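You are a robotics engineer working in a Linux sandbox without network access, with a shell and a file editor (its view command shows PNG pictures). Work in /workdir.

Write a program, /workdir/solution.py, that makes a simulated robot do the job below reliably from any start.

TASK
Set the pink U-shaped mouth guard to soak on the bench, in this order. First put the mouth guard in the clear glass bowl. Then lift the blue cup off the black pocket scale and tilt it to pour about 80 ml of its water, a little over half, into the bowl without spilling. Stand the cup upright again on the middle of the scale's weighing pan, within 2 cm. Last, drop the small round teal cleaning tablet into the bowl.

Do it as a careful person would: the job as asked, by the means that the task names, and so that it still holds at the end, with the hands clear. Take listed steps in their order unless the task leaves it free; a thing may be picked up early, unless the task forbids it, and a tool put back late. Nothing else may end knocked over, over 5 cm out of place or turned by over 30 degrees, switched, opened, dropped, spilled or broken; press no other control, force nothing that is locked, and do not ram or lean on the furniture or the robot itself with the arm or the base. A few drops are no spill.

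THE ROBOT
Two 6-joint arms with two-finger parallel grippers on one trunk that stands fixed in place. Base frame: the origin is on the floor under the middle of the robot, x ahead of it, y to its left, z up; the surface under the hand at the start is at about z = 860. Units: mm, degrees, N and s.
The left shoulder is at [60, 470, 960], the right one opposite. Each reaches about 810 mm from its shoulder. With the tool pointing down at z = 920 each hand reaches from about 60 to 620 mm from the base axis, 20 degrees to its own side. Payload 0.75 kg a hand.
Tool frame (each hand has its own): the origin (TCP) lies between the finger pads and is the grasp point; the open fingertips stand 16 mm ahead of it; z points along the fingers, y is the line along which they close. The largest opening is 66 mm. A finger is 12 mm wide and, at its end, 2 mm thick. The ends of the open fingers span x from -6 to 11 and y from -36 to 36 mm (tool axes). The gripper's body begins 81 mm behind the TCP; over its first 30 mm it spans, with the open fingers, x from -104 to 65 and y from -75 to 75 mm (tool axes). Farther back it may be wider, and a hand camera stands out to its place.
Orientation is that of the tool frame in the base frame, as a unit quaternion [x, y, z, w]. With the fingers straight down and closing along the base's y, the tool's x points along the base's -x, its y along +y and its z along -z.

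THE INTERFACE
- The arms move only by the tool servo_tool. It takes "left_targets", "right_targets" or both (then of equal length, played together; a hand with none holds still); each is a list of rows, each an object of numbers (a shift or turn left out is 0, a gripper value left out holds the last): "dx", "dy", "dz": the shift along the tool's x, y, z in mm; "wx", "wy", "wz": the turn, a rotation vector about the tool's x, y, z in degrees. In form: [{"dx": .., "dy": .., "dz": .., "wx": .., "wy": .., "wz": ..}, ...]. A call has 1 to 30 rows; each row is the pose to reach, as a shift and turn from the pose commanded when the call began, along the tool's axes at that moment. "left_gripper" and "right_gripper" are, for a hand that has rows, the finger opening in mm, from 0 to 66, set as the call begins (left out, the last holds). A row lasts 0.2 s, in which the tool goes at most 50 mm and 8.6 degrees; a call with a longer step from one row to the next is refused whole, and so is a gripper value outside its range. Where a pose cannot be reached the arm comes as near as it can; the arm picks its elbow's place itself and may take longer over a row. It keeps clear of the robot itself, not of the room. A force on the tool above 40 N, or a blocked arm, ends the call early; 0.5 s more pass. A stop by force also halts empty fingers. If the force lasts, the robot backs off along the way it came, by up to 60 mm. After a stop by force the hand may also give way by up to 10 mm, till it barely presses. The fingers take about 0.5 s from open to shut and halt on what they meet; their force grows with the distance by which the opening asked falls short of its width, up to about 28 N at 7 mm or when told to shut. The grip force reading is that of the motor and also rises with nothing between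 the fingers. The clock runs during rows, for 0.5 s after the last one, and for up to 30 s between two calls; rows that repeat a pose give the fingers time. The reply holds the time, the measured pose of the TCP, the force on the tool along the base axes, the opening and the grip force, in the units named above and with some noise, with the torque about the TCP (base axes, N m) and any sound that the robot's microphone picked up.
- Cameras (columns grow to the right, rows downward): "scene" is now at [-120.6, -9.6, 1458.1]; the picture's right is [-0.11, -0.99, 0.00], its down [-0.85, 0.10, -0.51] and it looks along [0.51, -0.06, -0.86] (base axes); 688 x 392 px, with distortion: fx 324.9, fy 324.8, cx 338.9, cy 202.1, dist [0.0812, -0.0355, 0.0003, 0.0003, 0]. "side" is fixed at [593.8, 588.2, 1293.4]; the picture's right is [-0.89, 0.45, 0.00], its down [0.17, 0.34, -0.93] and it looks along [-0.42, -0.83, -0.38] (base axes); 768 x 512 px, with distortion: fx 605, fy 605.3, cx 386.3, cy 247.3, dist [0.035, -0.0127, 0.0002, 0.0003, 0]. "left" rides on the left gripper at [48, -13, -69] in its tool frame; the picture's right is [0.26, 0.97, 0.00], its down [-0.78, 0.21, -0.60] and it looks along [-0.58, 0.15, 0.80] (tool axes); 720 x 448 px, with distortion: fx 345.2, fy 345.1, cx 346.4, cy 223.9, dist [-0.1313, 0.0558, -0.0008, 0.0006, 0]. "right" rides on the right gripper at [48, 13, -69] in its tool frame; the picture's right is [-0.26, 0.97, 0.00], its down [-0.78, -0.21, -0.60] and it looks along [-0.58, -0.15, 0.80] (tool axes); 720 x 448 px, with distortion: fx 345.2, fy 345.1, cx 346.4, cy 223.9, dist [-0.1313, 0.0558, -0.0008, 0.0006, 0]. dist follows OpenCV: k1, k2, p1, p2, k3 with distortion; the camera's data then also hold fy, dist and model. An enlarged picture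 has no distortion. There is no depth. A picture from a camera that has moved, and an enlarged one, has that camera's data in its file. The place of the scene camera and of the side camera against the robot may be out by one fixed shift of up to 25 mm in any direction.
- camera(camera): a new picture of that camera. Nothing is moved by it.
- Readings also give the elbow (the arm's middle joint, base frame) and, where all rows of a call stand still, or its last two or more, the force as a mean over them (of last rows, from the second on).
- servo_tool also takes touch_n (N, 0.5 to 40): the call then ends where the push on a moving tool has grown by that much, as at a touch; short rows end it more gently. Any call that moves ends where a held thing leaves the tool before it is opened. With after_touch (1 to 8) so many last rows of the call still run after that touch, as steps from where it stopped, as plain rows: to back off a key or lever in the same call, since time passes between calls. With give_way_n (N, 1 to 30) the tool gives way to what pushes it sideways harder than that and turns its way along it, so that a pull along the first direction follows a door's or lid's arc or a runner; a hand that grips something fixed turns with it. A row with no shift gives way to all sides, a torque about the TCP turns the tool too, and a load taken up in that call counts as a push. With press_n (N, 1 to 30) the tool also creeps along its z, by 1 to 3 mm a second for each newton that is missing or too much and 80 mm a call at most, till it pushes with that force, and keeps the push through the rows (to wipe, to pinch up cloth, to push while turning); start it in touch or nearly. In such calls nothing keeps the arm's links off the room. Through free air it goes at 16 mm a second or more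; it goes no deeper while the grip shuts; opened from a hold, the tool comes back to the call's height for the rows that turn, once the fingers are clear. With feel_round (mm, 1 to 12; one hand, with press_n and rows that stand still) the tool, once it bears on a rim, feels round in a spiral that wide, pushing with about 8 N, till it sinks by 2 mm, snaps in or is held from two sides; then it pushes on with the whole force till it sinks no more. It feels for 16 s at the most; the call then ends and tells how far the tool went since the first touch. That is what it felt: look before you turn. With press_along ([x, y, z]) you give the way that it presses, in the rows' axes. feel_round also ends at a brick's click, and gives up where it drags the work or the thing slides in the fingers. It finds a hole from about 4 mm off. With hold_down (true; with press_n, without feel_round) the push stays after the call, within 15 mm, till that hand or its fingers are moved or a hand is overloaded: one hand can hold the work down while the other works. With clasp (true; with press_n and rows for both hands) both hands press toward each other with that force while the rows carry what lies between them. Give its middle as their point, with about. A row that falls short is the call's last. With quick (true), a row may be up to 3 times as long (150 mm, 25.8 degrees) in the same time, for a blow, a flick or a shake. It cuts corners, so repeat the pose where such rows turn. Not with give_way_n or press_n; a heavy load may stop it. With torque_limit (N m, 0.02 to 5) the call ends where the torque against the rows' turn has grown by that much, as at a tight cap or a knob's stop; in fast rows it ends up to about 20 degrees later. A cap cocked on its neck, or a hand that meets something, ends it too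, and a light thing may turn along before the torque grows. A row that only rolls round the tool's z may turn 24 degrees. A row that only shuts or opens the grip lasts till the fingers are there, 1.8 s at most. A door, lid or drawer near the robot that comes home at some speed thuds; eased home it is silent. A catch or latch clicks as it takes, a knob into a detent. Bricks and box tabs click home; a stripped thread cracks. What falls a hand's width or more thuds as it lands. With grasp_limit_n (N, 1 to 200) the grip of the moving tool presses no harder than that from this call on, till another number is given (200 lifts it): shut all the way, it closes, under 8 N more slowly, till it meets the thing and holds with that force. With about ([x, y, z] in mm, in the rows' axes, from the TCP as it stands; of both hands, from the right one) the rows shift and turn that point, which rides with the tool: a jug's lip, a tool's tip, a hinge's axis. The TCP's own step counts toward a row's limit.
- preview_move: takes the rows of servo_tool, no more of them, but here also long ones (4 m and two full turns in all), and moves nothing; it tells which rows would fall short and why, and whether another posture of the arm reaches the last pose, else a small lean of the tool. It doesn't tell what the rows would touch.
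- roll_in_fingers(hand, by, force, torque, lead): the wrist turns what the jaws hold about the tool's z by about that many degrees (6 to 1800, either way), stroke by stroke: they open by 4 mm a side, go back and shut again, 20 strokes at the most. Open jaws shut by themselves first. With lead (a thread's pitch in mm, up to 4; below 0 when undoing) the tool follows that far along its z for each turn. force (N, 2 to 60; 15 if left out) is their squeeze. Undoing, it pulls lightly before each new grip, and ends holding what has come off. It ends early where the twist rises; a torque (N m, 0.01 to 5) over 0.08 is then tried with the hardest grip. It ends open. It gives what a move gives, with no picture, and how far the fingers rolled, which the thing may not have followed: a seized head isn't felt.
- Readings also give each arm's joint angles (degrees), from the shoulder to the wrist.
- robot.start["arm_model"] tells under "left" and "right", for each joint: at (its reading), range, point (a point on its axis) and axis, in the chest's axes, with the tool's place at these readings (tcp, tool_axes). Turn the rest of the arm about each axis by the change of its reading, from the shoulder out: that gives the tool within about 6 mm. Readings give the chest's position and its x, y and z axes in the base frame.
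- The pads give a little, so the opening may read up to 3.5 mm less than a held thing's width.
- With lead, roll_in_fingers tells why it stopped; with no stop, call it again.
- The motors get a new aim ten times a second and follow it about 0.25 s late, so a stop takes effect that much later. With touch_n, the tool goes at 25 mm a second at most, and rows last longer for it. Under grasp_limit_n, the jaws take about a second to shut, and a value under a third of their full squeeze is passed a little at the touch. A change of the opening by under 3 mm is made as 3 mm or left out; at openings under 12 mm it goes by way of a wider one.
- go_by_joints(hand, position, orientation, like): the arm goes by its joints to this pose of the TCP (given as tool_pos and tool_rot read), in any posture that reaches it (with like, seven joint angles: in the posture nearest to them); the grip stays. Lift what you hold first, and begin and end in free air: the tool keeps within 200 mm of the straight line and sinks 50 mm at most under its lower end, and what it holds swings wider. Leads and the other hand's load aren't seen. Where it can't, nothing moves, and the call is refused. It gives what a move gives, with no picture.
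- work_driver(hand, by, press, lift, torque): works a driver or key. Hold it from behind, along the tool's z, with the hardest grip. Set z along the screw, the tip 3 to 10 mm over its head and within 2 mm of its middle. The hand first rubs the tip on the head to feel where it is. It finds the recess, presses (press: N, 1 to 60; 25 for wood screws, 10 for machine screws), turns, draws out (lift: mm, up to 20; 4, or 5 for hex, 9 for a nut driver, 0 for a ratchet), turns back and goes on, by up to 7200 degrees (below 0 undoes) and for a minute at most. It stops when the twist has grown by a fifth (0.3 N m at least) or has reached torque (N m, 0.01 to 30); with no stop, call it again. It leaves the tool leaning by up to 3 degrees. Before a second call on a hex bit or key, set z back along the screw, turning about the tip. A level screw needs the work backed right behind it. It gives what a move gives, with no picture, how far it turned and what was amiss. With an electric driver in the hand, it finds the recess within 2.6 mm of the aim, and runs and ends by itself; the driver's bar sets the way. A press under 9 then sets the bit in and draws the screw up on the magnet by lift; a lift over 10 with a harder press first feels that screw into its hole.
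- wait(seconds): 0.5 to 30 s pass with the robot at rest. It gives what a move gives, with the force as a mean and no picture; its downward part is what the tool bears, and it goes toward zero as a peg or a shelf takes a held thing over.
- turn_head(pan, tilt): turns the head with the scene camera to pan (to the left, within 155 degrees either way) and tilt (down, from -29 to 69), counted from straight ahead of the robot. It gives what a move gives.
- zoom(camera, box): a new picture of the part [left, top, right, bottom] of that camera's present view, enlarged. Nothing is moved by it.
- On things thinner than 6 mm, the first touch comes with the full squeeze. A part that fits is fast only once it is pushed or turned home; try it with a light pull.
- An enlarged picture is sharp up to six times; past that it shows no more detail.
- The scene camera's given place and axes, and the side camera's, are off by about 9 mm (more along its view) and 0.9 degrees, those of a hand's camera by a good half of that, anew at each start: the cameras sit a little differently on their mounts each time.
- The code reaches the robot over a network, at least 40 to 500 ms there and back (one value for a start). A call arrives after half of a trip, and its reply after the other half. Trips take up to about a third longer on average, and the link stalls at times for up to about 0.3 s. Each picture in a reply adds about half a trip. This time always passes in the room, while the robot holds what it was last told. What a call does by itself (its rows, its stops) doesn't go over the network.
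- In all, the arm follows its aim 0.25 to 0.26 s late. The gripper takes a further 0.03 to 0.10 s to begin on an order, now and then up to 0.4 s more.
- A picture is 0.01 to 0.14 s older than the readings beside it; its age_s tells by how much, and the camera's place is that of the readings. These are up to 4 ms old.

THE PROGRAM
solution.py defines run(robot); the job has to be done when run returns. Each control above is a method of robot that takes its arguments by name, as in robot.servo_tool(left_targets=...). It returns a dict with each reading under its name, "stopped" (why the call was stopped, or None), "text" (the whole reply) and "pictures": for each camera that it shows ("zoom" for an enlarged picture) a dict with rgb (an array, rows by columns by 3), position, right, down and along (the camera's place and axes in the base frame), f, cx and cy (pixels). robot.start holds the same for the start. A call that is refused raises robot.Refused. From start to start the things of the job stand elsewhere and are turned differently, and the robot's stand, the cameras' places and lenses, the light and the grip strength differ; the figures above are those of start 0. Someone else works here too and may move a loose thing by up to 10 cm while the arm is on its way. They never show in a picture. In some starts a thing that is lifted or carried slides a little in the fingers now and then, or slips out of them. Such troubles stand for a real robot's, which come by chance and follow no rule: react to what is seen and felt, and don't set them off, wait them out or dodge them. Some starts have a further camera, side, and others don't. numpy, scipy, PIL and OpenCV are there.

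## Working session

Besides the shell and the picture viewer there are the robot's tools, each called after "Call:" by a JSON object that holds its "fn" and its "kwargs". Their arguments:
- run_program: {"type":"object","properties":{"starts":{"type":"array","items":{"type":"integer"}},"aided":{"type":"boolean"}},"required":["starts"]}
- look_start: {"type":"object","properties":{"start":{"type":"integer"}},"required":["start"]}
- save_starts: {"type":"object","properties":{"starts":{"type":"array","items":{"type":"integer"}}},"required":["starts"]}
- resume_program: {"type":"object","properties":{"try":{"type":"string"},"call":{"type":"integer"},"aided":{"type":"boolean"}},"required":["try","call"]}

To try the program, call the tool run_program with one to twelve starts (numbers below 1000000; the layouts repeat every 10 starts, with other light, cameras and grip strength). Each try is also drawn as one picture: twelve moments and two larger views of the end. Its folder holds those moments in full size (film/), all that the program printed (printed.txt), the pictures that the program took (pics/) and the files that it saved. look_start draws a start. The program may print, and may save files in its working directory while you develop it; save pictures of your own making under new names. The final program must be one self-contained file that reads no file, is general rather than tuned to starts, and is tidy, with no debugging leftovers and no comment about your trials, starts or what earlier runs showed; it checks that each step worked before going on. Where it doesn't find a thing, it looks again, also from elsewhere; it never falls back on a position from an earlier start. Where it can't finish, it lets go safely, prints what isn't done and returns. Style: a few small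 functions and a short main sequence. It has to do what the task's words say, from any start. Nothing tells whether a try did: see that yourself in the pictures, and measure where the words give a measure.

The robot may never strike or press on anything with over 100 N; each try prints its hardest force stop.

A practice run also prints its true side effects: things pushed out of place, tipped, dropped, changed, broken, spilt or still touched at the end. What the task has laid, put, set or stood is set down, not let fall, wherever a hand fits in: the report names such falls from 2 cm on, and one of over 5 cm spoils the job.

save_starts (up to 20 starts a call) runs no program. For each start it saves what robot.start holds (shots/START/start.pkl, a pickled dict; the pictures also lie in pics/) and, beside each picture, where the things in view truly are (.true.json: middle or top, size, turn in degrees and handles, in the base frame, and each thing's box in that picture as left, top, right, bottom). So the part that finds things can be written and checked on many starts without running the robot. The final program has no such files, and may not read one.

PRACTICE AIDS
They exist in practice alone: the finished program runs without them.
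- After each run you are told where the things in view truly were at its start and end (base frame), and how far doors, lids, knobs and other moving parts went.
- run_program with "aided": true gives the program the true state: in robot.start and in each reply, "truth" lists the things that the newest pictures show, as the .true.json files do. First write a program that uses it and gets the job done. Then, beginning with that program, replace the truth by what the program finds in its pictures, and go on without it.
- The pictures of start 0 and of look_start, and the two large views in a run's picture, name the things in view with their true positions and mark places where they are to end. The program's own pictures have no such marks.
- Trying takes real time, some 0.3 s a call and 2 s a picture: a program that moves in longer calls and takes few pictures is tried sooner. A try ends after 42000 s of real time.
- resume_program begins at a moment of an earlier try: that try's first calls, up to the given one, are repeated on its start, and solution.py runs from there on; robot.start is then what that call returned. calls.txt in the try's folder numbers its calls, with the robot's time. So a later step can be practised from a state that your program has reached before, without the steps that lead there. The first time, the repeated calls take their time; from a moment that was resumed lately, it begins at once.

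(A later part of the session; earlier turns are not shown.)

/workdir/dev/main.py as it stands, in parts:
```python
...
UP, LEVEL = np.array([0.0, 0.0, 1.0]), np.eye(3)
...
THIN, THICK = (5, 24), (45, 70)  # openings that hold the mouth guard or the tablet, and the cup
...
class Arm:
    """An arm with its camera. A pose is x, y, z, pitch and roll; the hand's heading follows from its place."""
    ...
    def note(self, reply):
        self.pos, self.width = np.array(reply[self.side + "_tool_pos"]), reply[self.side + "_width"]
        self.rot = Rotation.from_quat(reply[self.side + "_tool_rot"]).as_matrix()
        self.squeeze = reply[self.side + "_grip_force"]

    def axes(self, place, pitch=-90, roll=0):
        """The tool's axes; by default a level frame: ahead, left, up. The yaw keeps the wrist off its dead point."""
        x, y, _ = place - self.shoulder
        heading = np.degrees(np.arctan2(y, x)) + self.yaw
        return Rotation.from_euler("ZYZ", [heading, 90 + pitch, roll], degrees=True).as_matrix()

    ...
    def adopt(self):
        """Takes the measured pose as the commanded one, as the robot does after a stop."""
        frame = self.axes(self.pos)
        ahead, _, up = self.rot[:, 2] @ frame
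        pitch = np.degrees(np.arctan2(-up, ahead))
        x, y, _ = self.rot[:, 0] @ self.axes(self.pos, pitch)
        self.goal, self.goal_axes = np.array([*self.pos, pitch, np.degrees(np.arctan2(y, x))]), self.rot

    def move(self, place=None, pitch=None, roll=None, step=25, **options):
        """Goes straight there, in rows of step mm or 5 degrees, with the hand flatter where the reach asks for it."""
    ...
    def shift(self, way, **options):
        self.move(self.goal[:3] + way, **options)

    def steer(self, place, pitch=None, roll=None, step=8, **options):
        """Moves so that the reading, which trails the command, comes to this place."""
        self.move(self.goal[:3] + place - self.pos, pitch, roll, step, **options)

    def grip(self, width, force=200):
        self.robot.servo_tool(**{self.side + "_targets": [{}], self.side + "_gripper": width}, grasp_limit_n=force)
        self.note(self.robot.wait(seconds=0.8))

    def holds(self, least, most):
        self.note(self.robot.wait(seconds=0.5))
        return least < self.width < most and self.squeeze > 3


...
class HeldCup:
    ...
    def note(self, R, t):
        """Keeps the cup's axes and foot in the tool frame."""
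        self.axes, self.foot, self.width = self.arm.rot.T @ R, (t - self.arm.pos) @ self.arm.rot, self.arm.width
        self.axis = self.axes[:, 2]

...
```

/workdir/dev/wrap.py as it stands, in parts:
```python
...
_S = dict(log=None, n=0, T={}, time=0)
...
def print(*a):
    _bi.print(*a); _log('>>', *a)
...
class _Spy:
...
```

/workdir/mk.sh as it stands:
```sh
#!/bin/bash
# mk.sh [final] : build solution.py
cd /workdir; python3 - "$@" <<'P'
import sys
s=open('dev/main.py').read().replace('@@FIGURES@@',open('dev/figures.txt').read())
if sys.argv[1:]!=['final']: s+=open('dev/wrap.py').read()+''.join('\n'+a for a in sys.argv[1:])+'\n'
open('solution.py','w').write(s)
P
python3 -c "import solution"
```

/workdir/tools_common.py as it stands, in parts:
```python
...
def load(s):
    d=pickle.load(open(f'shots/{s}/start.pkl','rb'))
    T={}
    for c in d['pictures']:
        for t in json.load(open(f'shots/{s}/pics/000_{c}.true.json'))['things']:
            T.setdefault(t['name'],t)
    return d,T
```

```bash
cd /workdir/runs && for s in 425 426 428 429; do echo "== $s"; awk '/l grip \(0, 10\)/{f=1} f{print; n++; if(n>14) exit}' 038_start$s/log.txt | cut -c1-200; done
```

```text
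== 425
#74 l grip (0, 10) pos [389.2 157.8 900.3] w 59.2 sq 9.2
#76 l lift pos [ 390.4  159.  1015.4] att [34.5 -2.9] lag [ 1.2 -1.2 21.8] w 62.4 F [  1.  -1. -11.]
  #78 fit see_cup [382.8 148.2 962.8] axis [ 1.  -0.5 57.3] q 0.23
>> Trouble in pouring the water and standing the cup back: the cup is not to be seen.
  #80 fit see_cup [382.9 147.4 963.3] axis [ 1.  -0.2 57.3] q 0.22
#81 l set_down pos [ 390.9  158.7 1016.2] att [34.5 -2.9] lag [ 0.7 -0.9 22. ] w 62.4 F [  1.  -1. -11.]
#82 l set_down pos [ 391.   159.1 1016.6] att [35.  0.] lag [ 0.6 -1.3 21.6] w 62.4 F [ -0.  -1. -10.]
#83 l set_down pos [ 387.6  158.5 1009.2] att [35.  0.] lag [-0.9  0.1  6.1] w 62.4 F [ 7. -2.  2.]
  #84 patch scale' [348.7 169.1] [23.3 52.3] [ 801.3 -185.1] [20.6 48.8] [ 191.5 -373.2] [20.9 56.9]
  #85 patch scale' [348.3 168.6] [21.5 51.1]
  grams 0
  #86 fit see_cup [380.2 170.2 955.2] axis [-3.4  7.3 56.7] q 0.31
#87 l set_down pos [396.  144.5 957.7] att [42.8 -3.9] lag [ 3.6 -2.3  5.1] w 62.4 F [-10.  10.  -1.]
#88 l set_down pos [399.9 138.5 953.3] att [42.8 -3.9] lag [ 3.3  1.3 -5.3] w 61.6 F [-9.  8.  9.]
#89 l set_down pos [402.1 137.9 938.6] att [42.8 -3.9] lag [  0.8   5.6 -10.1] w 59.3 F [ 1. -3.  9.]
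== 426
#74 l grip (0, 10) pos [444.7  74.8 902.3] w 58.5 sq 8.7
#76 l lift pos [ 446.3   75.1 1010. ] att [33.8 -2.5] lag [-0.1 -0.4 27.7] w 58.5 F [ -2.  -1. -11.]
  #78 fit see_cup [444.   76.1 990. ] axis [ 2.6  1.9 57.2] q 0.48
   STOPPED stopped in row 8 (left hand): the held thing left the tool; the commanded pose is now the measured one
   TEXT stopped in row 8 (left hand): the held thing left the tool; the commanded pose is now the measured one
#79 l follow pos [ 358.2   10.1 1003.5] att [35.4 -0.7] lag [0. 0. 0.] w 37.5 F [-1.  2.  0.]
>> Trouble in pouring the water and standing the cup back: the left arm was held up.
#82 l grip (66,) pos [ 357.6   10.6 1003.1] w 66.0 sq 0.2
#83 l stand pos [ 358.8   11.3 1000.8] att [35.4 -0.7] lag [-0.6 -1.3  9.5] w 66.0 F [-1.  2. -4.]
#84 l stand pos [ 356.4   17.8 1011.3] att [35.4 -0.7] lag [-2.1  3.1 10. ] w 66.0 F [ 12. -14.  -4.]
#85 l stand pos [ 350.3   37.4 1016.6] att [35.4 -0.7] lag [-1.   3.5  7.9] w 66.0 F [ 12. -14.  -2.]
#86 l stand pos [ 346.8   59.4 1018.8] att [35.4 -0.7] lag [-1.4  3.3  7.3] w 66.0 F [ 12. -14.  -1.]
#87 l clear pos [ 341.    86.  1054.4] att [35.4 -0.7] lag [-1.9  2.4  5.6] w 66.0 F [ 12. -12.   0.]
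#88 l park pos [ 296.3  469.8 1150.9] att [90.  0.] lag [ 4.   0.4 -0.8] w 66.0 F [-11.  -1. -14.]
  #89 patch scale' [427.7 139. ] [25. 55.]
== 428
#74 l grip (0, 10) pos [449.9 147.1 900. ] w 58.8 sq 10.2
#76 l lift pos [ 451.2  147.4 1010.7] att [34.5 -0.9] lag [-2.2  0.1 27. ] w 58.8 F [  1.  -2. -12.]
  #78 fit see_cup [451.5 144.7 992. ] axis [ 0.1  4.4 57.1] q 0.46
#79 l follow pos [412.5 120.1 994.9] att [35.  0.] lag [-6.3  0.6 16.3] w 58.5 F [13. -8. -3.]
  #80 fit see_bowl [421.8 -55.1 859.8] axis [ 0.1  0.  57.3] q 0.82
STATE 80
  #82 fit see_cup [412.8 116.9 975.3] axis [-0.5  4.5 57.1] q 0.49
   STOPPED stopped in row 5 (left hand): the held thing left the tool; the commanded pose is now the measured one
   TEXT heard: thud
   TEXT stopped in row 5 (left hand): the held thing left the tool; the commanded pose is now the measured one
#83 l pour pos [ 387.4   59.1 1012.3] att [35.  -0.6] lag [0. 0. 0.] w 32.8 F [-3. -0. -2.]
>> Trouble in pouring the water and standing the cup back: the left arm was held up.
#86 l grip (66,) pos [ 387.4   59.1 1012.3] w 65.8 sq 0.0
#87 l stand pos [ 388.1   60.5 1010.5] att [35.  -0.6] lag [-0.7 -1.4  9.7] w 65.8 F [-3.  2. -8.]
#88 l stand pos [ 384.2   65.6 1023.8] att [35.  -0.6] lag [-1.3  3.5  8.1] w 65.8 F [ 11. -12.  -3.]
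== 429
#74 l grip (0, 10) pos [398.9 222.2 897.2] w 59.0 sq 8.2
   STOPPED stopped in row 10 (left hand): the held thing left the tool; the commanded pose is now the measured one
   TEXT stopped in row 10 (left hand): the held thing left the tool; the commanded pose is now the measured one
#76 l lift pos [401.5 223.1 978. ] att [36.9 -0.9] lag [0. 0. 0.] w 28.1 F [-1.  0.  1.]
>> Trouble in pouring the water and standing the cup back: the left arm was held up.
#79 l grip (66,) pos [401.7 222.8 978.4] w 65.9 sq 0.1
#80 l stand pos [400.9 223.  975.2] att [36.9 -0.9] lag [0.3 0.5 9.8] w 65.9 F [ 5.  1. -6.]
#81 l stand pos [398.7 231.2 992.1] att [36.9 -0.9] lag [-3.7  2.4  5.1] w 65.9 F [14. -8. -3.]
#82 l stand pos [384.3 245.9 991.7] att [36.9 -0.9] lag [-2.3  2.9  3.4] w 65.9 F [14. -5. -2.]
#83 l stand pos [373.6 265.4 994.8] att [36.9 -0.9] lag [-2.6  2.1  2.3] w 65.9 F [15. -5. -1.]
#84 l clear pos [ 354.   289.3 1050.2] att [36.9 -0.9] lag [1.6 0.1 9.8] w 65.9 F [  2.  -3. -10.]
#85 l park pos [ 297.   468.6 1148.2] att [90.  0.] lag [3.1 1.4 2. ] w 65.9 F [-11.  -2. -13.]
  #86 patch scale' [324.6 258.2] [23.7 53.7] [770.5 -78.5] [24.8 48.5]
  #87 patch scale' [324.1 257.9] [21.4 51.5]
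  grams 0
```

View /workdir/runs/038_start426/film.png

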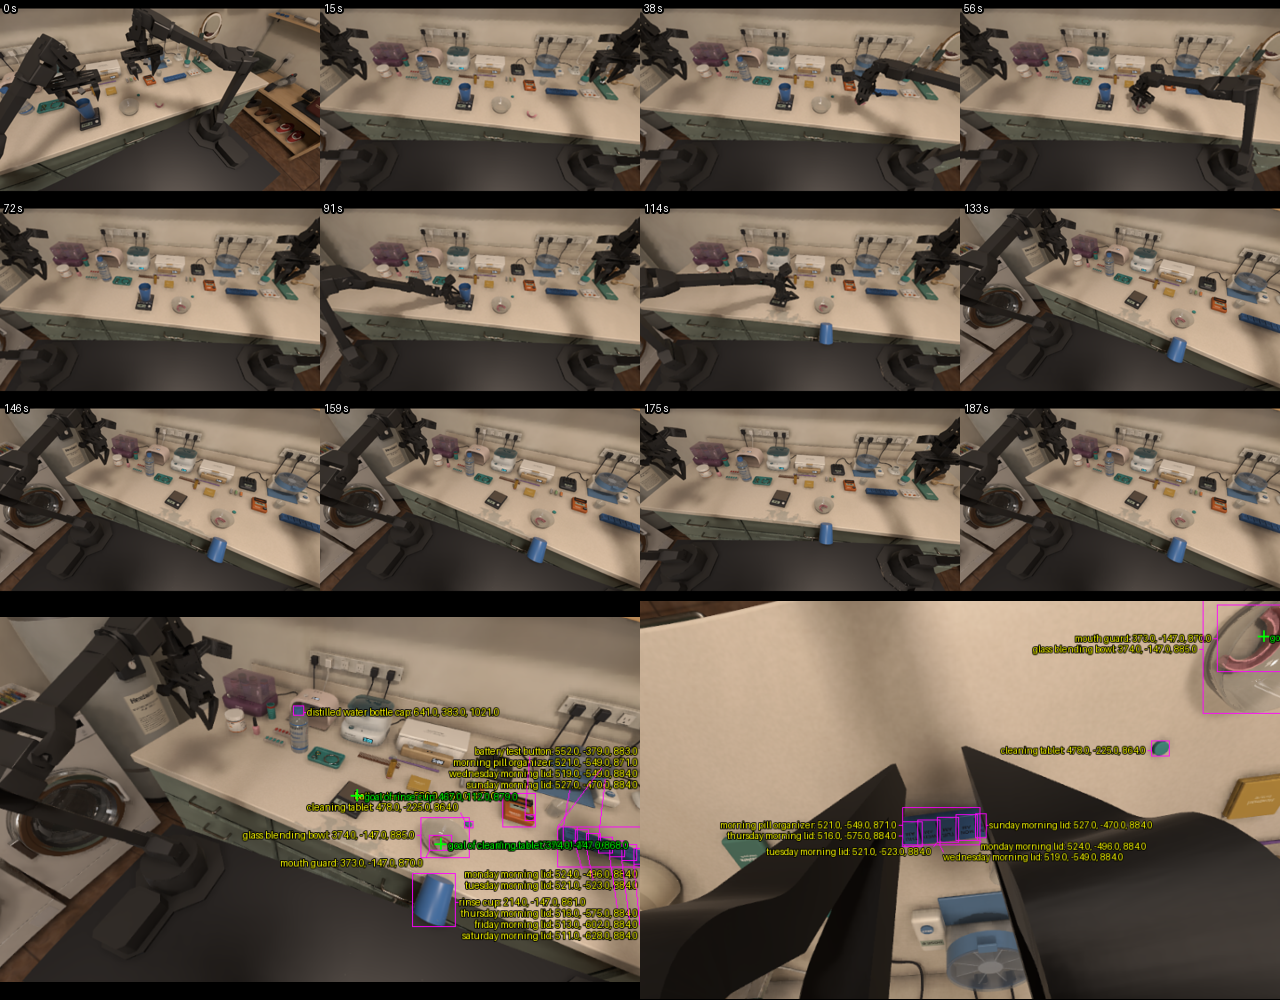

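```bash
cd /workdir/runs && python3 ../dev/show.py 3 600 038_start425/v070_see_cup.pkl 038_start425/v078_see_cup.pkl 038_start426/v078_see_cup.pkl 038_start428/v078_see_cup.pkl 038_start428/v082_see_cup.pkl 038_start420/v078_see_cup.pkl; sed -n 70,84p 038_start426/calls.txt | cut -c1-300; ls 038_start426/film
```

```text
70 90.9 s camera
71 92.6 s servo_tool
72 94.2 s servo_tool
73 95.6 s servo_tool
74 97.2 s wait
75 98.5 s wait
76 102.1 s servo_tool
77 103.4 s wait
78 103.6 s camera
79 107.2 s servo_tool
80 108.4 s wait
81 109.8 s servo_tool
82 111.4 s wait
83 112.6 s servo_tool
84 114.2 s servo_tool
00_0s.png
01_15s.png
02_38s.png
03_56s.png
04_72s.png
05_91s.png
06_114s.png
07_133s.png
08_146s.png
09_159s.png
10_175s.png
11_187s.png
```

View /tmp/m.png

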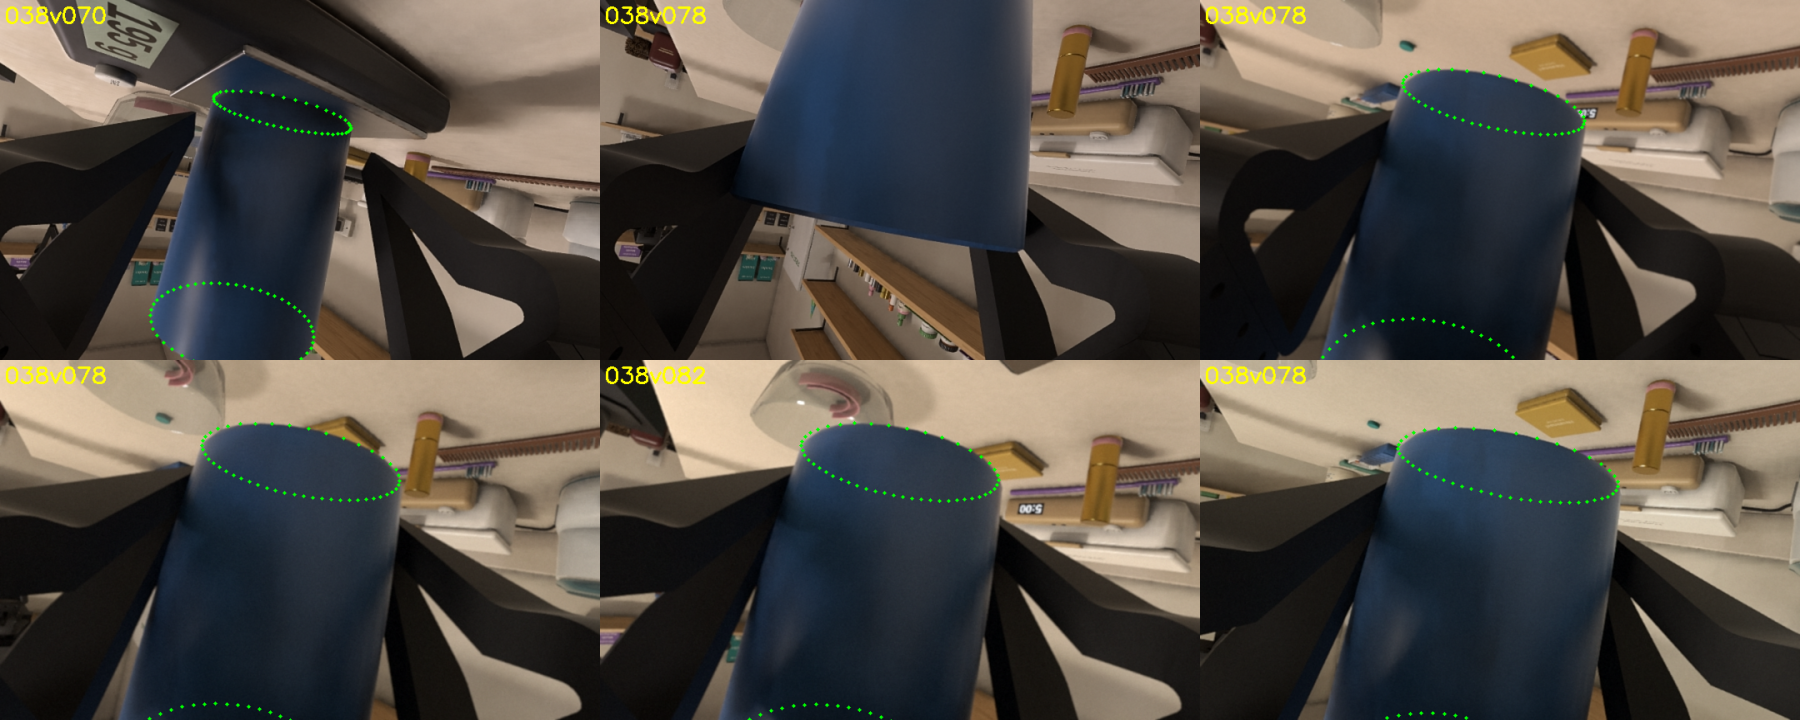

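```bash
cd /workdir && diff <(sed -n '/^class HeldCup/,/^# ---.*the sequence/p' runs/034_start310/solution.py) <(sed -n '/^class HeldCup/,/^# ---.*the sequence/p' runs/038_start426/solution.py); ls runs/038_start426/pics | sed -n 1,60p | tr '\n' ' '; grep -h "l grip (0" runs/*/log.txt | awk '{print $4,$5}' | sort | uniq -c; grep -l "left the tool" runs/*/log.txt runs/*/printed.txt 2>/dev/null
```

```text
9,10c9,10
<         arm.move(foot + frame @ [-110, 0, 135], SIDE_PITCH + 13, step=20)
<         R, t = see_cup(arm.look(), LEVEL, foot, 48, 24)
---
>         arm.move(foot + frame @ [-110, 0, 135] + arm.aside, SIDE_PITCH + 13, step=20)
>         R, t = see_cup(arm.look(), LEVEL, foot, 60, 24)
000_left.json 000_left.png 000_right.json 000_right.png 000_scene.json 000_scene.png 000_side.json 000_side.png 005_scene.json 005_scene.png 006_zoom.json 006_zoom.png 007_zoom.json 007_zoom.png 008_zoom.json 008_zoom.png 009_zoom.json 009_zoom.png 010_zoom.json 010_zoom.png 011_zoom.json 011_zoom.png 013_zoom.json 013_zoom.png 015_zoom.json 015_zoom.png 016_zoom.json 016_zoom.png 018_right.json 018_right.png 021_right.json 021_right.png 023_right.json 023_right.png 025_right.json 025_right.png 028_right.json 028_right.png 037_right.json 037_right.png 040_right.json 040_right.png 042_right.json 042_right.png 057_zoom.json 057_zoom.png 059_zoom.json 059_zoom.png 061_zoom.json 061_zoom.png 062_zoom.json 062_zoom.png 063_zoom.json 063_zoom.png 064_zoom.json 064_zoom.png 065_zoom.json 065_zoom.png 066_zoom.json 066_zoom.png      47 (0, 10)
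runs/019_start1/log.txt
runs/038_start426/log.txt
runs/038_start428/log.txt
runs/038_start429/log.txt
```

```bash
cd /workdir/runs && for f in $(grep -l "left the tool" */log.txt); do echo "== $f"; grep -n -B4 -A2 "STOPPED.*left the tool" $f | cut -c1-170 | head -14; done 2>/dev/null | head -120; python3 - <<'P'
import pickle
s=pickle.load(open('038_start428/state.pkl','rb')); print(s['left'])
P
```

```text
== 019_start1/log.txt
170-  #139 fit see_bowl [500.5  82.9 838.2] axis [ 0.5 -0.7 57.3] q 0.11
171->> Trouble in dropping the tablet in the bowl: the bowl is not to be seen.
172-      true t [ 477.   50. 1033.] tilt 39 #140
173-#140 r clear pos [ 471.1   40.7 1032. ] att [48.1  0. ] lag [-0.2 -2.1 28. ] w 18.2 F [  1.  -1. -10.]
174:   STOPPED stopped in row 6 (right hand): the held thing left the tool; the commanded pose is now the measured one
175-   TEXT heard: thud
176-   TEXT stopped in row 6 (right hand): the held thing left the tool; the commanded pose is now the measured one
== 038_start426/log.txt
67-#72 l __init__ pos [443.1  76.2 902.4] att [33.8 -2.5] lag [ 3.1 -1.5  0.3] w 66.0 F [-12.  12.   3.]
68-#74 l grip (0, 10) pos [444.7  74.8 902.3] w 58.5 sq 8.7
69-#76 l lift pos [ 446.3   75.1 1010. ] att [33.8 -2.5] lag [-0.1 -0.4 27.7] w 58.5 F [ -2.  -1. -11.]
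70-  #78 fit see_cup [444.   76.1 990. ] axis [ 2.6  1.9 57.2] q 0.48
71:   STOPPED stopped in row 8 (left hand): the held thing left the tool; the commanded pose is now the measured one
72-   TEXT stopped in row 8 (left hand): the held thing left the tool; the commanded pose is now the measured one
73-#79 l follow pos [ 358.2   10.1 1003.5] att [35.4 -0.7] lag [0. 0. 0.] w 37.5 F [-1.  2.  0.]
== 038_start428/log.txt
71-#79 l follow pos [412.5 120.1 994.9] att [35.  0.] lag [-6.3  0.6 16.3] w 58.5 F [13. -8. -3.]
72-  #80 fit see_bowl [421.8 -55.1 859.8] axis [ 0.1  0.  57.3] q 0.82
73-STATE 80
74-  #82 fit see_cup [412.8 116.9 975.3] axis [-0.5  4.5 57.1] q 0.49
75:   STOPPED stopped in row 5 (left hand): the held thing left the tool; the commanded pose is now the measured one
76-   TEXT heard: thud
77-   TEXT stopped in row 5 (left hand): the held thing left the tool; the commanded pose is now the measured one
== 038_start429/log.txt
65-  #70 fit see_cup [398.9 223.1 877.8] axis [-0.2 -0.3 57.3] q 0.68
66-#71 l __init__ pos [390.7 235.2 901.1] att [35.3  0.8] lag [ 2.9 -0.8  3.6] w 65.9 F [-12.   7.   1.]
67-#72 l __init__ pos [397.7 223.1 897.2] att [35.3  0.8] lag [ 4.  -0.9  4.2] w 65.9 F [-11.   8.   4.]
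68-#74 l grip (0, 10) pos [398.9 222.2 897.2] w 59.0 sq 8.2
69:   STOPPED stopped in row 10 (left hand): the held thing left the tool; the commanded pose is now the measured one
70-   TEXT stopped in row 10 (left hand): the held thing left the tool; the commanded pose is now the measured one
71-#76 l lift pos [401.5 223.1 978. ] att [36.9 -0.9] lag [0. 0. 0.] w 28.1 F [-1.  0.  1.]
{'side': 'left', 'yaw': -20, 'shoulder': array([ 59.9, 470.1, 960.2]), 'bench': 860.0, 'aside': array([0., 0., 0.]), 'taken': None, 'pos': array([412.5, 120.1, 994.9]), 'width': 58.5, 'rot': array([[-0.26934496,  0.90790535,  0.32118711],
       [ 0.53106225,  0.41824475, -0.73691534],
       [-0.8033842 , -0.02791408, -0.59480638]]), 'squeeze': 9.4, 'goal': array([ 406.24802865,  120.74439852, 1011.23649413,   35.        ,
          0.        ]), 'goal_axes': array([[-2.40154344e-01,  9.08126308e-01,  3.42975947e-01],
       [ 5.20879851e-01,  4.18696321e-01, -7.43893522e-01],
       [-8.19152044e-01, -5.55111512e-17, -5.73576436e-01]]), 'mount': (array([[ 0.25347501, -0.77702022, -0.57618574],
       [ 0.96734144,  0.20421061,  0.15016183],
       [ 0.00098446, -0.59543061,  0.80340614]]), array([ 47.18224299, -12.12954416, -70.50707356]))}
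```

```bash
cd /workdir && cat > dev/exp_grip.py <<'P'
def _bare(robot):
    _S['log'] = open('log.txt', 'w'); r = _Spy(robot)
    st = _pk.load(open('/workdir/runs/038_start428/state.pkl', 'rb'))
    a = Arm.__new__(Arm); a.__dict__.update(st['left'], robot=r, cup=None)
    a.note(robot.start); a.adopt(); _S['last'] = robot.start
    return a
def _cup(a, tag):
    r = a.robot.camera(camera='left')
    for x in r.get('truth') or []:
        if x['name'] == 'rinse cup':
            c = np.array(x.get('centre', x.get('top')), float)
            print(tag, 't', r.get('time'), 'w', a.width, 'sq', a.squeeze, 'cup in level frame', (c - a.pos) @ a.axes(a.pos), {k: v for k, v in x.items() if k in ('tilt', 'turn', 'yaw')})
            return
    print(tag, 'no cup', a.width)
def run(robot):
    a = _bare(robot)
    if DEPTH: a.shift(a.axes(a.pos) @ [DEPTH, 0, 0], step=5)
    _cup(a, 'before')
    a.grip(0, FORCE); _cup(a, 'grip')
    a.holds(*THICK)
    try:
        a.shift(135 * UP, step=10); a.holds(*THICK); _cup(a, 'lift')
        for i in range(N):
            a.move(a.goal[:3] + np.array([-100, -75, 0]) * (-1) ** i, 35, 0, step=15); _cup(a, 'carry')
    except Trouble as t:
        print('lost', _S['last']['text'][:400]); _cup(a, 'lost')
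P
./mk.sh "$(cat dev/exp_grip.py)" "FORCE, DEPTH, N = 10, 0, 6"; ls -d /workdir/runs/038_start426
```

```text
/workdir/runs/038_start426
```

Call:
{"fn": "resume_program", "kwargs": {"try": "038_start426", "call": 72, "aided": true}}

```text
start 426: the program ran to its end; ended at 109 s after 10 calls; force stops 0; side effects: rinse cup tipped; spilled 148 ml or g; something was spilt; picture: runs/039_start426/film.png
truly, at the start (base frame, mm): mouth guard middle [333.0, -308.0, 865.0], turned -123.0 degrees; glass blending bowl middle [375.0, -131.0, 885.0], turned -86.0 degrees; rinse cup middle [440.0, 82.0, 927.0], turned -96.0 degrees; pocket scale pan top [440.0, 82.0, 879.0], turned -96.0 degrees; cleaning tablet middle [478.0, -225.0, 864.0], turned -27.0 degrees; tare button middle [372.0, 55.0, 879.0], slid to -0.0 (shut 0.0, open 3.0); pocket scale middle [420.0, 84.0, 869.0], turned -96.0 degrees; lipstick cap middle [605.0, 25.0, 910.0], turned -96.0 degrees; lipstick middle [605.0, 25.0, 893.0], turned -96.0 degrees; bronzer compact lid middle [595.0, -74.0, 872.0], turned to -0.0 degrees (shut 0.0, open 120.0); bronzer compact middle [595.0, -74.0, 864.0], turned -96.0 degrees; battery test button middle [552.0, -379.0, 883.0], slid to -0.0 (shut 0.0, open 3.0); battery tester middle [586.0, -360.0, 877.0], turned -96.0 degrees; sunday morning lid middle [527.0, -470.0, 884.0], turned to -0.0 degrees (shut 0.0, open 110.0)
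truly, at the end (base frame, mm): mouth guard middle [375.0, -139.0, 870.0], turned 124.0 degrees; glass blending bowl middle [377.0, -141.0, 885.0], turned -88.0 degrees; rinse cup middle [319.0, 5.0, 33.0], turned -4.0 degrees; pocket scale pan top [440.0, 82.0, 879.0], turned -95.0 degrees; cleaning tablet middle [478.0, -225.0, 864.0], turned -27.0 degrees; tare button middle [373.0, 54.0, 879.0], slid to -0.0 (shut 0.0, open 3.0); pocket scale middle [420.0, 84.0, 869.0], turned -95.0 degrees; lipstick cap middle [605.0, 25.0, 910.0], turned -96.0 degrees; lipstick middle [605.0, 25.0, 893.0], turned -96.0 degrees; bronzer compact lid middle [595.0, -74.0, 872.0], turned to -0.0 degrees (shut 0.0, open 120.0); bronzer compact middle [595.0, -74.0, 864.0], turned -96.0 degrees; monday morning lid middle [524.0, -496.0, 884.0], turned to -0.0 degrees (shut 0.0, open 110.0); sunday morning lid middle [527.0, -470.0, 884.0], turned to -0.0 degrees (shut 0.0, open 110.0); tuesday morning lid middle [521.0, -523.0, 884.0], turned to -0.0 degrees (shut 0.0, open 110.0); wednesday morning lid middle [519.0, -549.0, 884.0], turned to -0.0 degrees (shut 0.0, open 110.0); top middle bench drawer middle [452.0, -120.0, 713.0], slid to -0.0 (shut 0.0, open 359.0)
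truly, parts that move: tare button slides from 0 (shut) to 3 (open) mm: -0 at the start, -0 to -0 on the way, -0 at the end; bronzer compact lid turns from 0 (shut) to 120 (open) degrees: -0 at the start, -0 to -0 on the way, -0 at the end; battery test button slides from 0 (shut) to 3 (open) mm: -0 at the start, -0 to -0 on the way, -0 at the end; sunday morning lid turns from 0 (shut) to 110 (open) degrees: -0 at the start, -0 to -0 on the way, -0 at the end; monday morning lid turns from 0 (shut) to 110 (open) degrees: -0 at the start, -0 to -0 on the way, -0 at the end; tuesday morning lid turns from 0 (shut) to 110 (open) degrees: -0 at the start, -0 to -0 on the way, -0 at the end; wednesday morning lid turns from 0 (shut) to 110 (open) degrees: -0 at the start, -0 to -0 on the way, -0 at the end; thursday morning lid turns from 0 (shut) to 110 (open) degrees: -0 at the start, -0 to -0 on the way, -0 at the end
before t None w 66.0 sq 0.0 cup in level frame [-6.7 -0.4 24.6] {'yaw': -96.0, 'tilt': 0}
grip t None w 58.5 sq 9.2 cup in level frame [-7.6 -1.7 25. ] {'yaw': -96.0, 'tilt': 0}
lift t None w 58.5 sq 9.0 cup in level frame [-5.6 -0.2 29.8] {'yaw': -96.0, 'tilt': 1}
lost time: 108.4
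left_tool_pos: [352.3, 5.7, 1019.4]
left_tool_rot: [0.56, 0.698, -0.287, 0.343]
left_force: [0.1, 1.5, -0.2]
left_moment: [-0.01, 0.12, -0.08]
left_width: 22.0
left_grip_force: 0.0
left_joint angles: [49.7, 12.1, 0.0, 97.7, 49.7, 30.4, -62.7]
left_elbow: [138.2, 378.2, 1241.1]
right_tool_pos: [303.6, -469.7, 1144.3]
right_tool_rot: [0.0, 1.0, 0.001, -0.013]
right_force: [-0.9, 0.2, -0.
lost t None w 22.0 sq 0.0 cup in level frame [ -39.4  -62.4 -976.4] {'yaw': 4.0, 'tilt': 71}
```

```bash
cd /workdir && ./mk.sh "$(cat dev/exp_grip.py)" "FORCE, DEPTH, N = 200, 0, 6"
```

```text
(no output)
```

Call:
{"fn": "resume_program", "kwargs": {"try": "038_start426", "call": 72, "aided": true}}

```text
start 426: the program ran to its end; ended at 123 s after 20 calls; force stops 0; side effects: rinse cup is still touched; picture: runs/040_start426/film.png
truly, at the start (base frame, mm): mouth guard middle [333.0, -308.0, 865.0], turned -123.0 degrees; glass blending bowl middle [375.0, -131.0, 885.0], turned -86.0 degrees; rinse cup middle [440.0, 82.0, 927.0], turned -96.0 degrees; pocket scale pan top [440.0, 82.0, 879.0], turned -96.0 degrees; cleaning tablet middle [478.0, -225.0, 864.0], turned -27.0 degrees; tare button middle [372.0, 55.0, 879.0], slid to -0.0 (shut 0.0, open 3.0); pocket scale middle [420.0, 84.0, 869.0], turned -96.0 degrees; lipstick cap middle [605.0, 25.0, 910.0], turned -96.0 degrees; lipstick middle [605.0, 25.0, 893.0], turned -96.0 degrees; bronzer compact lid middle [595.0, -74.0, 872.0], turned to -0.0 degrees (shut 0.0, open 120.0); bronzer compact middle [595.0, -74.0, 864.0], turned -96.0 degrees; battery test button middle [552.0, -379.0, 883.0], slid to -0.0 (shut 0.0, open 3.0); battery tester middle [586.0, -360.0, 877.0],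 turned -96.0 degrees; sunday morning lid middle [527.0, -470.0, 884.0], turned to -0.0 degrees (shut 0.0, open 110.0)
truly, at the end (base frame, mm): mouth guard middle [374.0, -134.0, 870.0], turned 125.0 degrees; glass blending bowl middle [375.0, -131.0, 885.0], turned -86.0 degrees; rinse cup middle [437.0, 82.0, 1051.0], turned -99.0 degrees; pocket scale pan top [440.0, 82.0, 879.0], turned -96.0 degrees; cleaning tablet middle [478.0, -225.0, 864.0], turned -27.0 degrees; pocket scale middle [420.0, 84.0, 869.0], turned -96.0 degrees; tare button middle [372.0, 55.0, 879.0], slid to -0.0 (shut 0.0, open 3.0); lipstick cap middle [605.0, 25.0, 910.0], turned -96.0 degrees; lipstick middle [605.0, 25.0, 893.0], turned -96.0 degrees; bronzer compact lid middle [595.0, -74.0, 872.0], turned to -0.0 degrees (shut 0.0, open 120.0); bronzer compact middle [595.0, -74.0, 864.0], turned -96.0 degrees; bangle middle [617.0, 243.0, 867.0], turned -96.0 degrees; comb middle [685.0, 77.0, 862.0], turned -6.0 degrees; jewelry dish middle [619.0, 265.0, 868.0], turned -96.0 degrees; toothbrush middle [703.0, -46.0, 868.0], turned -6.0 degrees; monday morning lid middle [524.0, -496.0, 884.0], turned to -0.0 degrees (shut 0.0, open 110.0)
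truly, parts that move: tare button slides from 0 (shut) to 3 (open) mm: -0 at the start, -0 to -0 on the way, -0 at the end; bronzer compact lid turns from 0 (shut) to 120 (open) degrees: -0 at the start, -0 to -0 on the way, -0 at the end; battery test button slides from 0 (shut) to 3 (open) mm: -0 at the start, -0 to -0 on the way, -0 at the end; sunday morning lid turns from 0 (shut) to 110 (open) degrees: -0 at the start, -0 to -0 on the way, -0 at the end; top middle bench drawer slides from 0 (shut) to 359 (open) mm: 0 at the start, 0 to 0 on the way, 0 at the end; monday morning lid turns from 0 (shut) to 110 (open) degrees: -0 at the start, -0 to -0 on the way, -0 at the end; sanitizer start button slides from 0 (shut) to 3 (open) mm: -0 at the start, -0 to -0 on the way, -0 at the end; tuesday morning lid turns from 0 (shut) to 110 (open) degrees: -0 at the start, -0 to -0 on the way, -0 at the end
before t None w 66.0 sq 0.0 cup in level frame [-6.7 -0.4 24.6] {'yaw': -96.0, 'tilt': 0}
grip t None w 58.3 sq 23.4 cup in level frame [-7.3 -1.1 24.8] {'yaw': -96.0, 'tilt': 0}
lift t None w 58.2 sq 23.9 cup in level frame [-6.7  0.3 30.1] {'yaw': -96.0, 'tilt': 3}
carry t None w 58.2 sq 24.0 cup in level frame [-3.3 -2.7 30.9] {'yaw': -112.0, 'tilt': 2}
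carry t None w 58.2 sq 23.8 cup in level frame [-5.8 -1.5 30. ] {'yaw': -99.0, 'tilt': 2}
carry t None w 58.1 sq 23.6 cup in level frame [-6.5 -1.5 30.5] {'yaw': -112.0, 'tilt': 5}
carry t None w 58.1 sq 23.1 cup in level frame [-7.9 -1.2 29.7] {'yaw': -99.0, 'tilt': 5}
carry t None w 58.0 sq 23.5 cup in level frame [-8.3 -2.5 31. ] {'yaw': -112.0, 'tilt': 9}
carry t None w 58.0 sq 23.6 cup in level frame [-10.5  -1.8  29.9] {'yaw': -99.0, 'tilt': 9}
```

```bash
cd /workdir && cat > dev/exp_grip2.py <<'P'
def _bare(robot):
    _S['log'] = open('log.txt', 'w'); r = _Spy(robot)
    st = _pk.load(open('/workdir/runs/038_start428/state.pkl', 'rb'))
    a = Arm.__new__(Arm); a.__dict__.update(st['left'], robot=r, cup=None)
    a.note(robot.start); a.adopt(); _S['last'] = robot.start
    return a
def _cup(a):
    r = a.robot.camera(camera='left')
    for x in r.get('truth') or []:
        if x['name'] == 'rinse cup':
            c = np.array(x.get('centre', x.get('top')), float); d = (c - a.pos) @ a.axes(a.pos)
            return c, '%.1f|%.0f,%.0f|%d' % (a.width, d[0], d[2], x['tilt'])
    return None, 'none'
def run(robot):
    a = _bare(robot); roll = a.goal[4]
    for force, depth, h, pitch in CASES:
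        c, _ = _cup(a)
        for _ in range(2): a.steer(c + a.axes(c) @ [depth, 0, h - 48], pitch, roll, step=4)
        a.grip(0, force); out = [_cup(a)[1]]; home = a.pos.copy()
        try:
            a.shift(100 * UP, step=10); out.append(_cup(a)[1])
            a.note(a.robot.wait(seconds=15)); out.append('wait ' + _cup(a)[1])
            for i in range(N):
                a.move(a.goal[:3] + np.array([-100, -75, 0]) * (-1) ** i, step=15)
                if i % 2: out.append(_cup(a)[1])
            print((force, depth, h, pitch), '  '.join(out))
        except Trouble as t:
            print((force, depth, h, pitch), '  '.join(out), 'LOST'); return
        for z in (20, 4, -3): a.steer(home + z * UP, step=5)
        a.shift((a.pos[2] + 4 - a.goal[2]) * UP)
        a.grip(66)
P
./mk.sh "$(cat dev/exp_grip2.py)" "N = 8; CASES = [(200, 6, 22, 35), (200, -2, 22, 35), (200, 14, 22, 35), (17, 6, 22, 35), (17, -2, 22, 35), (10, 6, 22, 35)]"
```

```text
(no output)
```

Call:
{"fn": "resume_program", "kwargs": {"try": "038_start426", "call": 72, "aided": true}}

```text
start 426: the program ran to its end; ended at 456 s after 168 calls; force stops 0; side effects: none; picture: runs/041_start426/film.png
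truly, at the start (base frame, mm): mouth guard middle [333.0, -308.0, 865.0], turned -123.0 degrees; glass blending bowl middle [375.0, -131.0, 885.0], turned -86.0 degrees; rinse cup middle [440.0, 82.0, 927.0], turned -96.0 degrees; pocket scale pan top [440.0, 82.0, 879.0], turned -96.0 degrees; cleaning tablet middle [478.0, -225.0, 864.0], turned -27.0 degrees; tare button middle [372.0, 55.0, 879.0], slid to -0.0 (shut 0.0, open 3.0); pocket scale middle [420.0, 84.0, 869.0], turned -96.0 degrees; lipstick cap middle [605.0, 25.0, 910.0], turned -96.0 degrees; lipstick middle [605.0, 25.0, 893.0], turned -96.0 degrees; bronzer compact lid middle [595.0, -74.0, 872.0], turned to -0.0 degrees (shut 0.0, open 120.0); bronzer compact middle [595.0, -74.0, 864.0], turned -96.0 degrees; battery test button middle [552.0, -379.0, 883.0], slid to -0.0 (shut 0.0, open 3.0); battery tester middle [586.0, -360.0, 877.0], turned -96.0 degrees; sunday morning lid middle [527.0, -470.0, 884.0], turned to -0.0 degrees (shut 0.0, open 110.0)
truly, at the end (base frame, mm): mouth guard middle [374.0, -134.0, 870.0], turned 125.0 degrees; glass blending bowl middle [375.0, -131.0, 885.0], turned -86.0 degrees; rinse cup middle [421.0, 97.0, 927.0], turned -101.0 degrees; pocket scale pan top [437.0, 83.0, 879.0], turned -96.0 degrees; cleaning tablet middle [478.0, -225.0, 864.0], turned -27.0 degrees; pocket scale middle [417.0, 85.0, 869.0], turned -96.0 degrees; tare button middle [370.0, 55.0, 879.0], slid to -0.0 (shut 0.0, open 3.0); lipstick cap middle [605.0, 25.0, 910.0], turned -96.0 degrees; lipstick middle [605.0, 25.0, 893.0], turned -96.0 degrees; bronzer compact lid middle [595.0, -74.0, 872.0], turned to -0.0 degrees (shut 0.0, open 120.0); bronzer compact middle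 [595.0, -74.0, 864.0], turned -96.0 degrees; bangle middle [617.0, 243.0, 867.0], turned -96.0 degrees; jewelry dish middle [619.0, 265.0, 868.0], turned -96.0 degrees; comb middle [685.0, 77.0, 862.0], turned -6.0 degrees; top middle bench drawer middle [452.0, -120.0, 713.0], slid to 0.0 (shut 0.0, open 359.0); toothbrush middle [703.0, -46.0, 868.0], turned -6.0 degrees
truly, parts that move: tare button slides from 0 (shut) to 3 (open) mm: -0 at the start, -0 to -0 on the way, -0 at the end; bronzer compact lid turns from 0 (shut) to 120 (open) degrees: -0 at the start, -0 to -0 on the way, -0 at the end; battery test button slides from 0 (shut) to 3 (open) mm: -0 at the start, -0 to -0 on the way, -0 at the end; sunday morning lid turns from 0 (shut) to 110 (open) degrees: -0 at the start, -0 to -0 on the way, -0 at the end; top middle bench drawer slides from 0 (shut) to 359 (open) mm: 0 at the start, 0 to 0 on the way, 0 at the end; monday morning lid turns from 0 (shut) to 110 (open) degrees: -0 at the start, -0 to -0 on the way, -0 at the end; tuesday morning lid turns from 0 (shut) to 110 (open) degrees: -0 at the start, -0 to -0 on the way, -0 at the end; wednesday morning lid turns from 0 (shut) to 110 (open) degrees: -0 at the start, -0 to -0 on the way, -0 at the end
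(200, 6, 22, 35) 58.0|-9,26|0  58.0|-6,30|2  wait 58.0|-6,30|2  56.6|-11,30|1  55.3|-14,32|2  55.3|-14,31|1  55.3|-14,31|1
(200, -2, 22, 35) 58.5|3,29|1  58.5|5,33|2  wait 58.5|5,33|1  58.5|5,33|1  58.5|5,33|1  58.5|4,33|1  58.5|4,33|1
(200, 14, 22, 35) 55.9|-15,26|0  55.9|-13,31|2  wait 55.9|-13,30|2  55.9|-12,30|1  55.9|-13,30|1  55.9|-12,31|1  55.2|-16,32|2
(17, 6, 22, 35) 58.6|-5,29|0  58.5|-3,32|1  wait 58.5|-3,33|1  58.6|-6,30|5  58.6|-6,31|5  58.6|-8,30|9  58.6|-8,30|9
(17, -2, 22, 35) 58.6|3,29|0  58.4|7,28|2  wait 58.4|7,29|2  58.4|9,27|5  58.5|9,28|4  58.5|9,28|4  58.5|9,27|4
(10, 6, 22, 35) 58.9|-7,26|0  58.9|-4,29|1  wait 58.9|-4,29|1  58.9|-5,29|1  58.9|-6,29|1  58.9|-5,29|1  58.9|-6,29|1
```

```bash
cd /workdir && ./mk.sh "$(cat dev/exp_grip.py)" "FORCE, DEPTH, N = 200, -5, 6"
```

```text
(no output)
```

Call:
{"fn": "resume_program", "kwargs": {"try": "038_start429", "call": 72, "aided": true}}

```text
start 429: the program ran to its end; ended at 90 s after 8 calls; force stops 0; side effects: rinse cup tipped; spilled 149 ml or g; something was spilt; picture: runs/042_start429/film.png
truly, at the start (base frame, mm): mouth guard middle [334.0, -33.0, 865.0], turned 71.0 degrees; glass blending bowl middle [516.0, -42.0, 885.0], turned 119.0 degrees; rinse cup middle [398.0, 219.0, 927.0], turned -85.0 degrees; pocket scale pan top [398.0, 219.0, 879.0], turned -85.0 degrees; cleaning tablet middle [399.0, -224.0, 864.0], turned -132.0 degrees; tare button middle [337.0, 180.0, 879.0], slid to -0.0 (shut 0.0, open 3.0); pocket scale middle [378.0, 217.0, 869.0], turned -85.0 degrees; lipstick cap middle [570.0, 193.0, 910.0], turned -85.0 degrees; lipstick middle [570.0, 193.0, 893.0], turned -85.0 degrees; bronzer compact lid middle [578.0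, 93.0, 872.0], turned to -0.0 degrees (shut 0.0, open 120.0); bronzer compact middle [578.0, 93.0, 864.0], turned -85.0 degrees; battery test button middle [591.0, -214.0, 883.0], slid to -0.0 (shut 0.0, open 3.0); sunday morning lid middle [583.0, -309.0, 884.0], turned to -0.0 degrees (shut 0.0, open 110.0); battery tester middle [621.0, -190.0, 877.0], turned -85.0 degrees; top middle bench drawer middle [446.0, 22.0, 713.0], slid to 0.0 (shut 0.0, open 359.0); monday morning lid middle [586.0, -335.0, 884.0], turned to -0.0 degrees (shut 0.0, open 110.0)
truly, at the end (base frame, mm): mouth guard middle [525.0, -38.0, 870.0], turned 159.0 degrees; glass blending bowl middle [516.0, -42.0, 885.0], turned 119.0 degrees; rinse cup middle [400.0, 223.0, 911.0], turned -135.0 degrees; pocket scale pan top [398.0, 219.0, 879.0], turned -85.0 degrees; cleaning tablet middle [399.0, -224.0, 864.0], turned -132.0 degrees; pocket scale middle [378.0, 217.0, 869.0], turned -85.0 degrees; tare button middle [337.0, 180.0, 879.0], slid to -0.0 (shut 0.0, open 3.0); lipstick cap middle [570.0, 193.0, 910.0], turned -85.0 degrees; lipstick middle [570.0, 193.0, 893.0], turned -85.0 degrees; bronzer compact lid middle [578.0, 93.0, 872.0], turned to -0.0 degrees (shut 0.0, open 120.0); bronzer compact middle [578.0, 93.0, 864.0], turned -85.0 degrees; comb middle [640.0, 258.0, 862.0], turned 5.0 degrees; jewelry dish middle [541.0, 431.0, 868.0], turned -85.0 degrees; toothbrush middle [680.0, 140.0, 868.0], turned 5.0 degrees; top middle bench drawer middle [446.0, 22.0, 713.0], slid to 0.0 (shut 0.0, open 359.0); sanitizer start button middle [725.0, 175.0, 903.0], slid to -0.0 (shut 0.0, open 3.0)
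truly, parts that move: tare button slides from 0 (shut) to 3 (open) mm: -0 at the start, -0 to -0 on the way, -0 at the end; bronzer compact lid turns from 0 (shut) to 120 (open) degrees: -0 at the start, -0 to -0 on the way, -0 at the end; battery test button slides from 0 (shut) to 3 (open) mm: -0 at the start, -0 to -0 on the way, -0 at the end; sunday morning lid turns from 0 (shut) to 110 (open) degrees: -0 at the start, -0 to -0 on the way, -0 at the end; top middle bench drawer slides from 0 (shut) to 359 (open) mm: 0 at the start, 0 to 0 on the way, 0 at the end; monday morning lid turns from 0 (shut) to 110 (open) degrees: -0 at the start, -0 to -0 on the way, -0 at the end; friday morning lid turns from 0 (shut) to 110 (open) degrees: -0 at the start, -0 to -0 on the way, -0 at the end; saturday morning lid turns from 0 (shut) to 110 (open) degrees: -0 at the start, -0 to -0 on the way, -0 at the end
before t None w 65.9 sq 0.0 cup in level frame [ 4.2 -4.2 29.8] {'yaw': -85.0, 'tilt': 0}
grip t None w 59.0 sq 22.7 cup in level frame [ 4.1 -3.3 29.8] {'yaw': -86.0, 'tilt': 0}
lost time: 90.2
left_tool_pos: [396.1, 226.1, 978.9]
left_tool_rot: [0.416, 0.792, -0.218, 0.39]
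left_force: [3.7, 0.3, 1.1]
left_moment: [0.0, 0.16, -0.27]
left_width: 0.0
left_grip_force: 17.9
left_joint angles: [23.9, -7.0, 0.0, 130.6, 73.1, 27.0, -91.1]
left_elbow: [80.1, 460.8, 1265.0]
right_tool_pos: [305.5, -468.1, 1152.8]
right_tool_rot: [-0.007, 1.0, 0.003, -0.01]
right_force: [0.3, 0.4, -2.1]
lost t None w 0.0 sq 17.9 cup in level frame [  4.8   1.5 -67.9] {'yaw': -135.0, 'tilt': 87}
```

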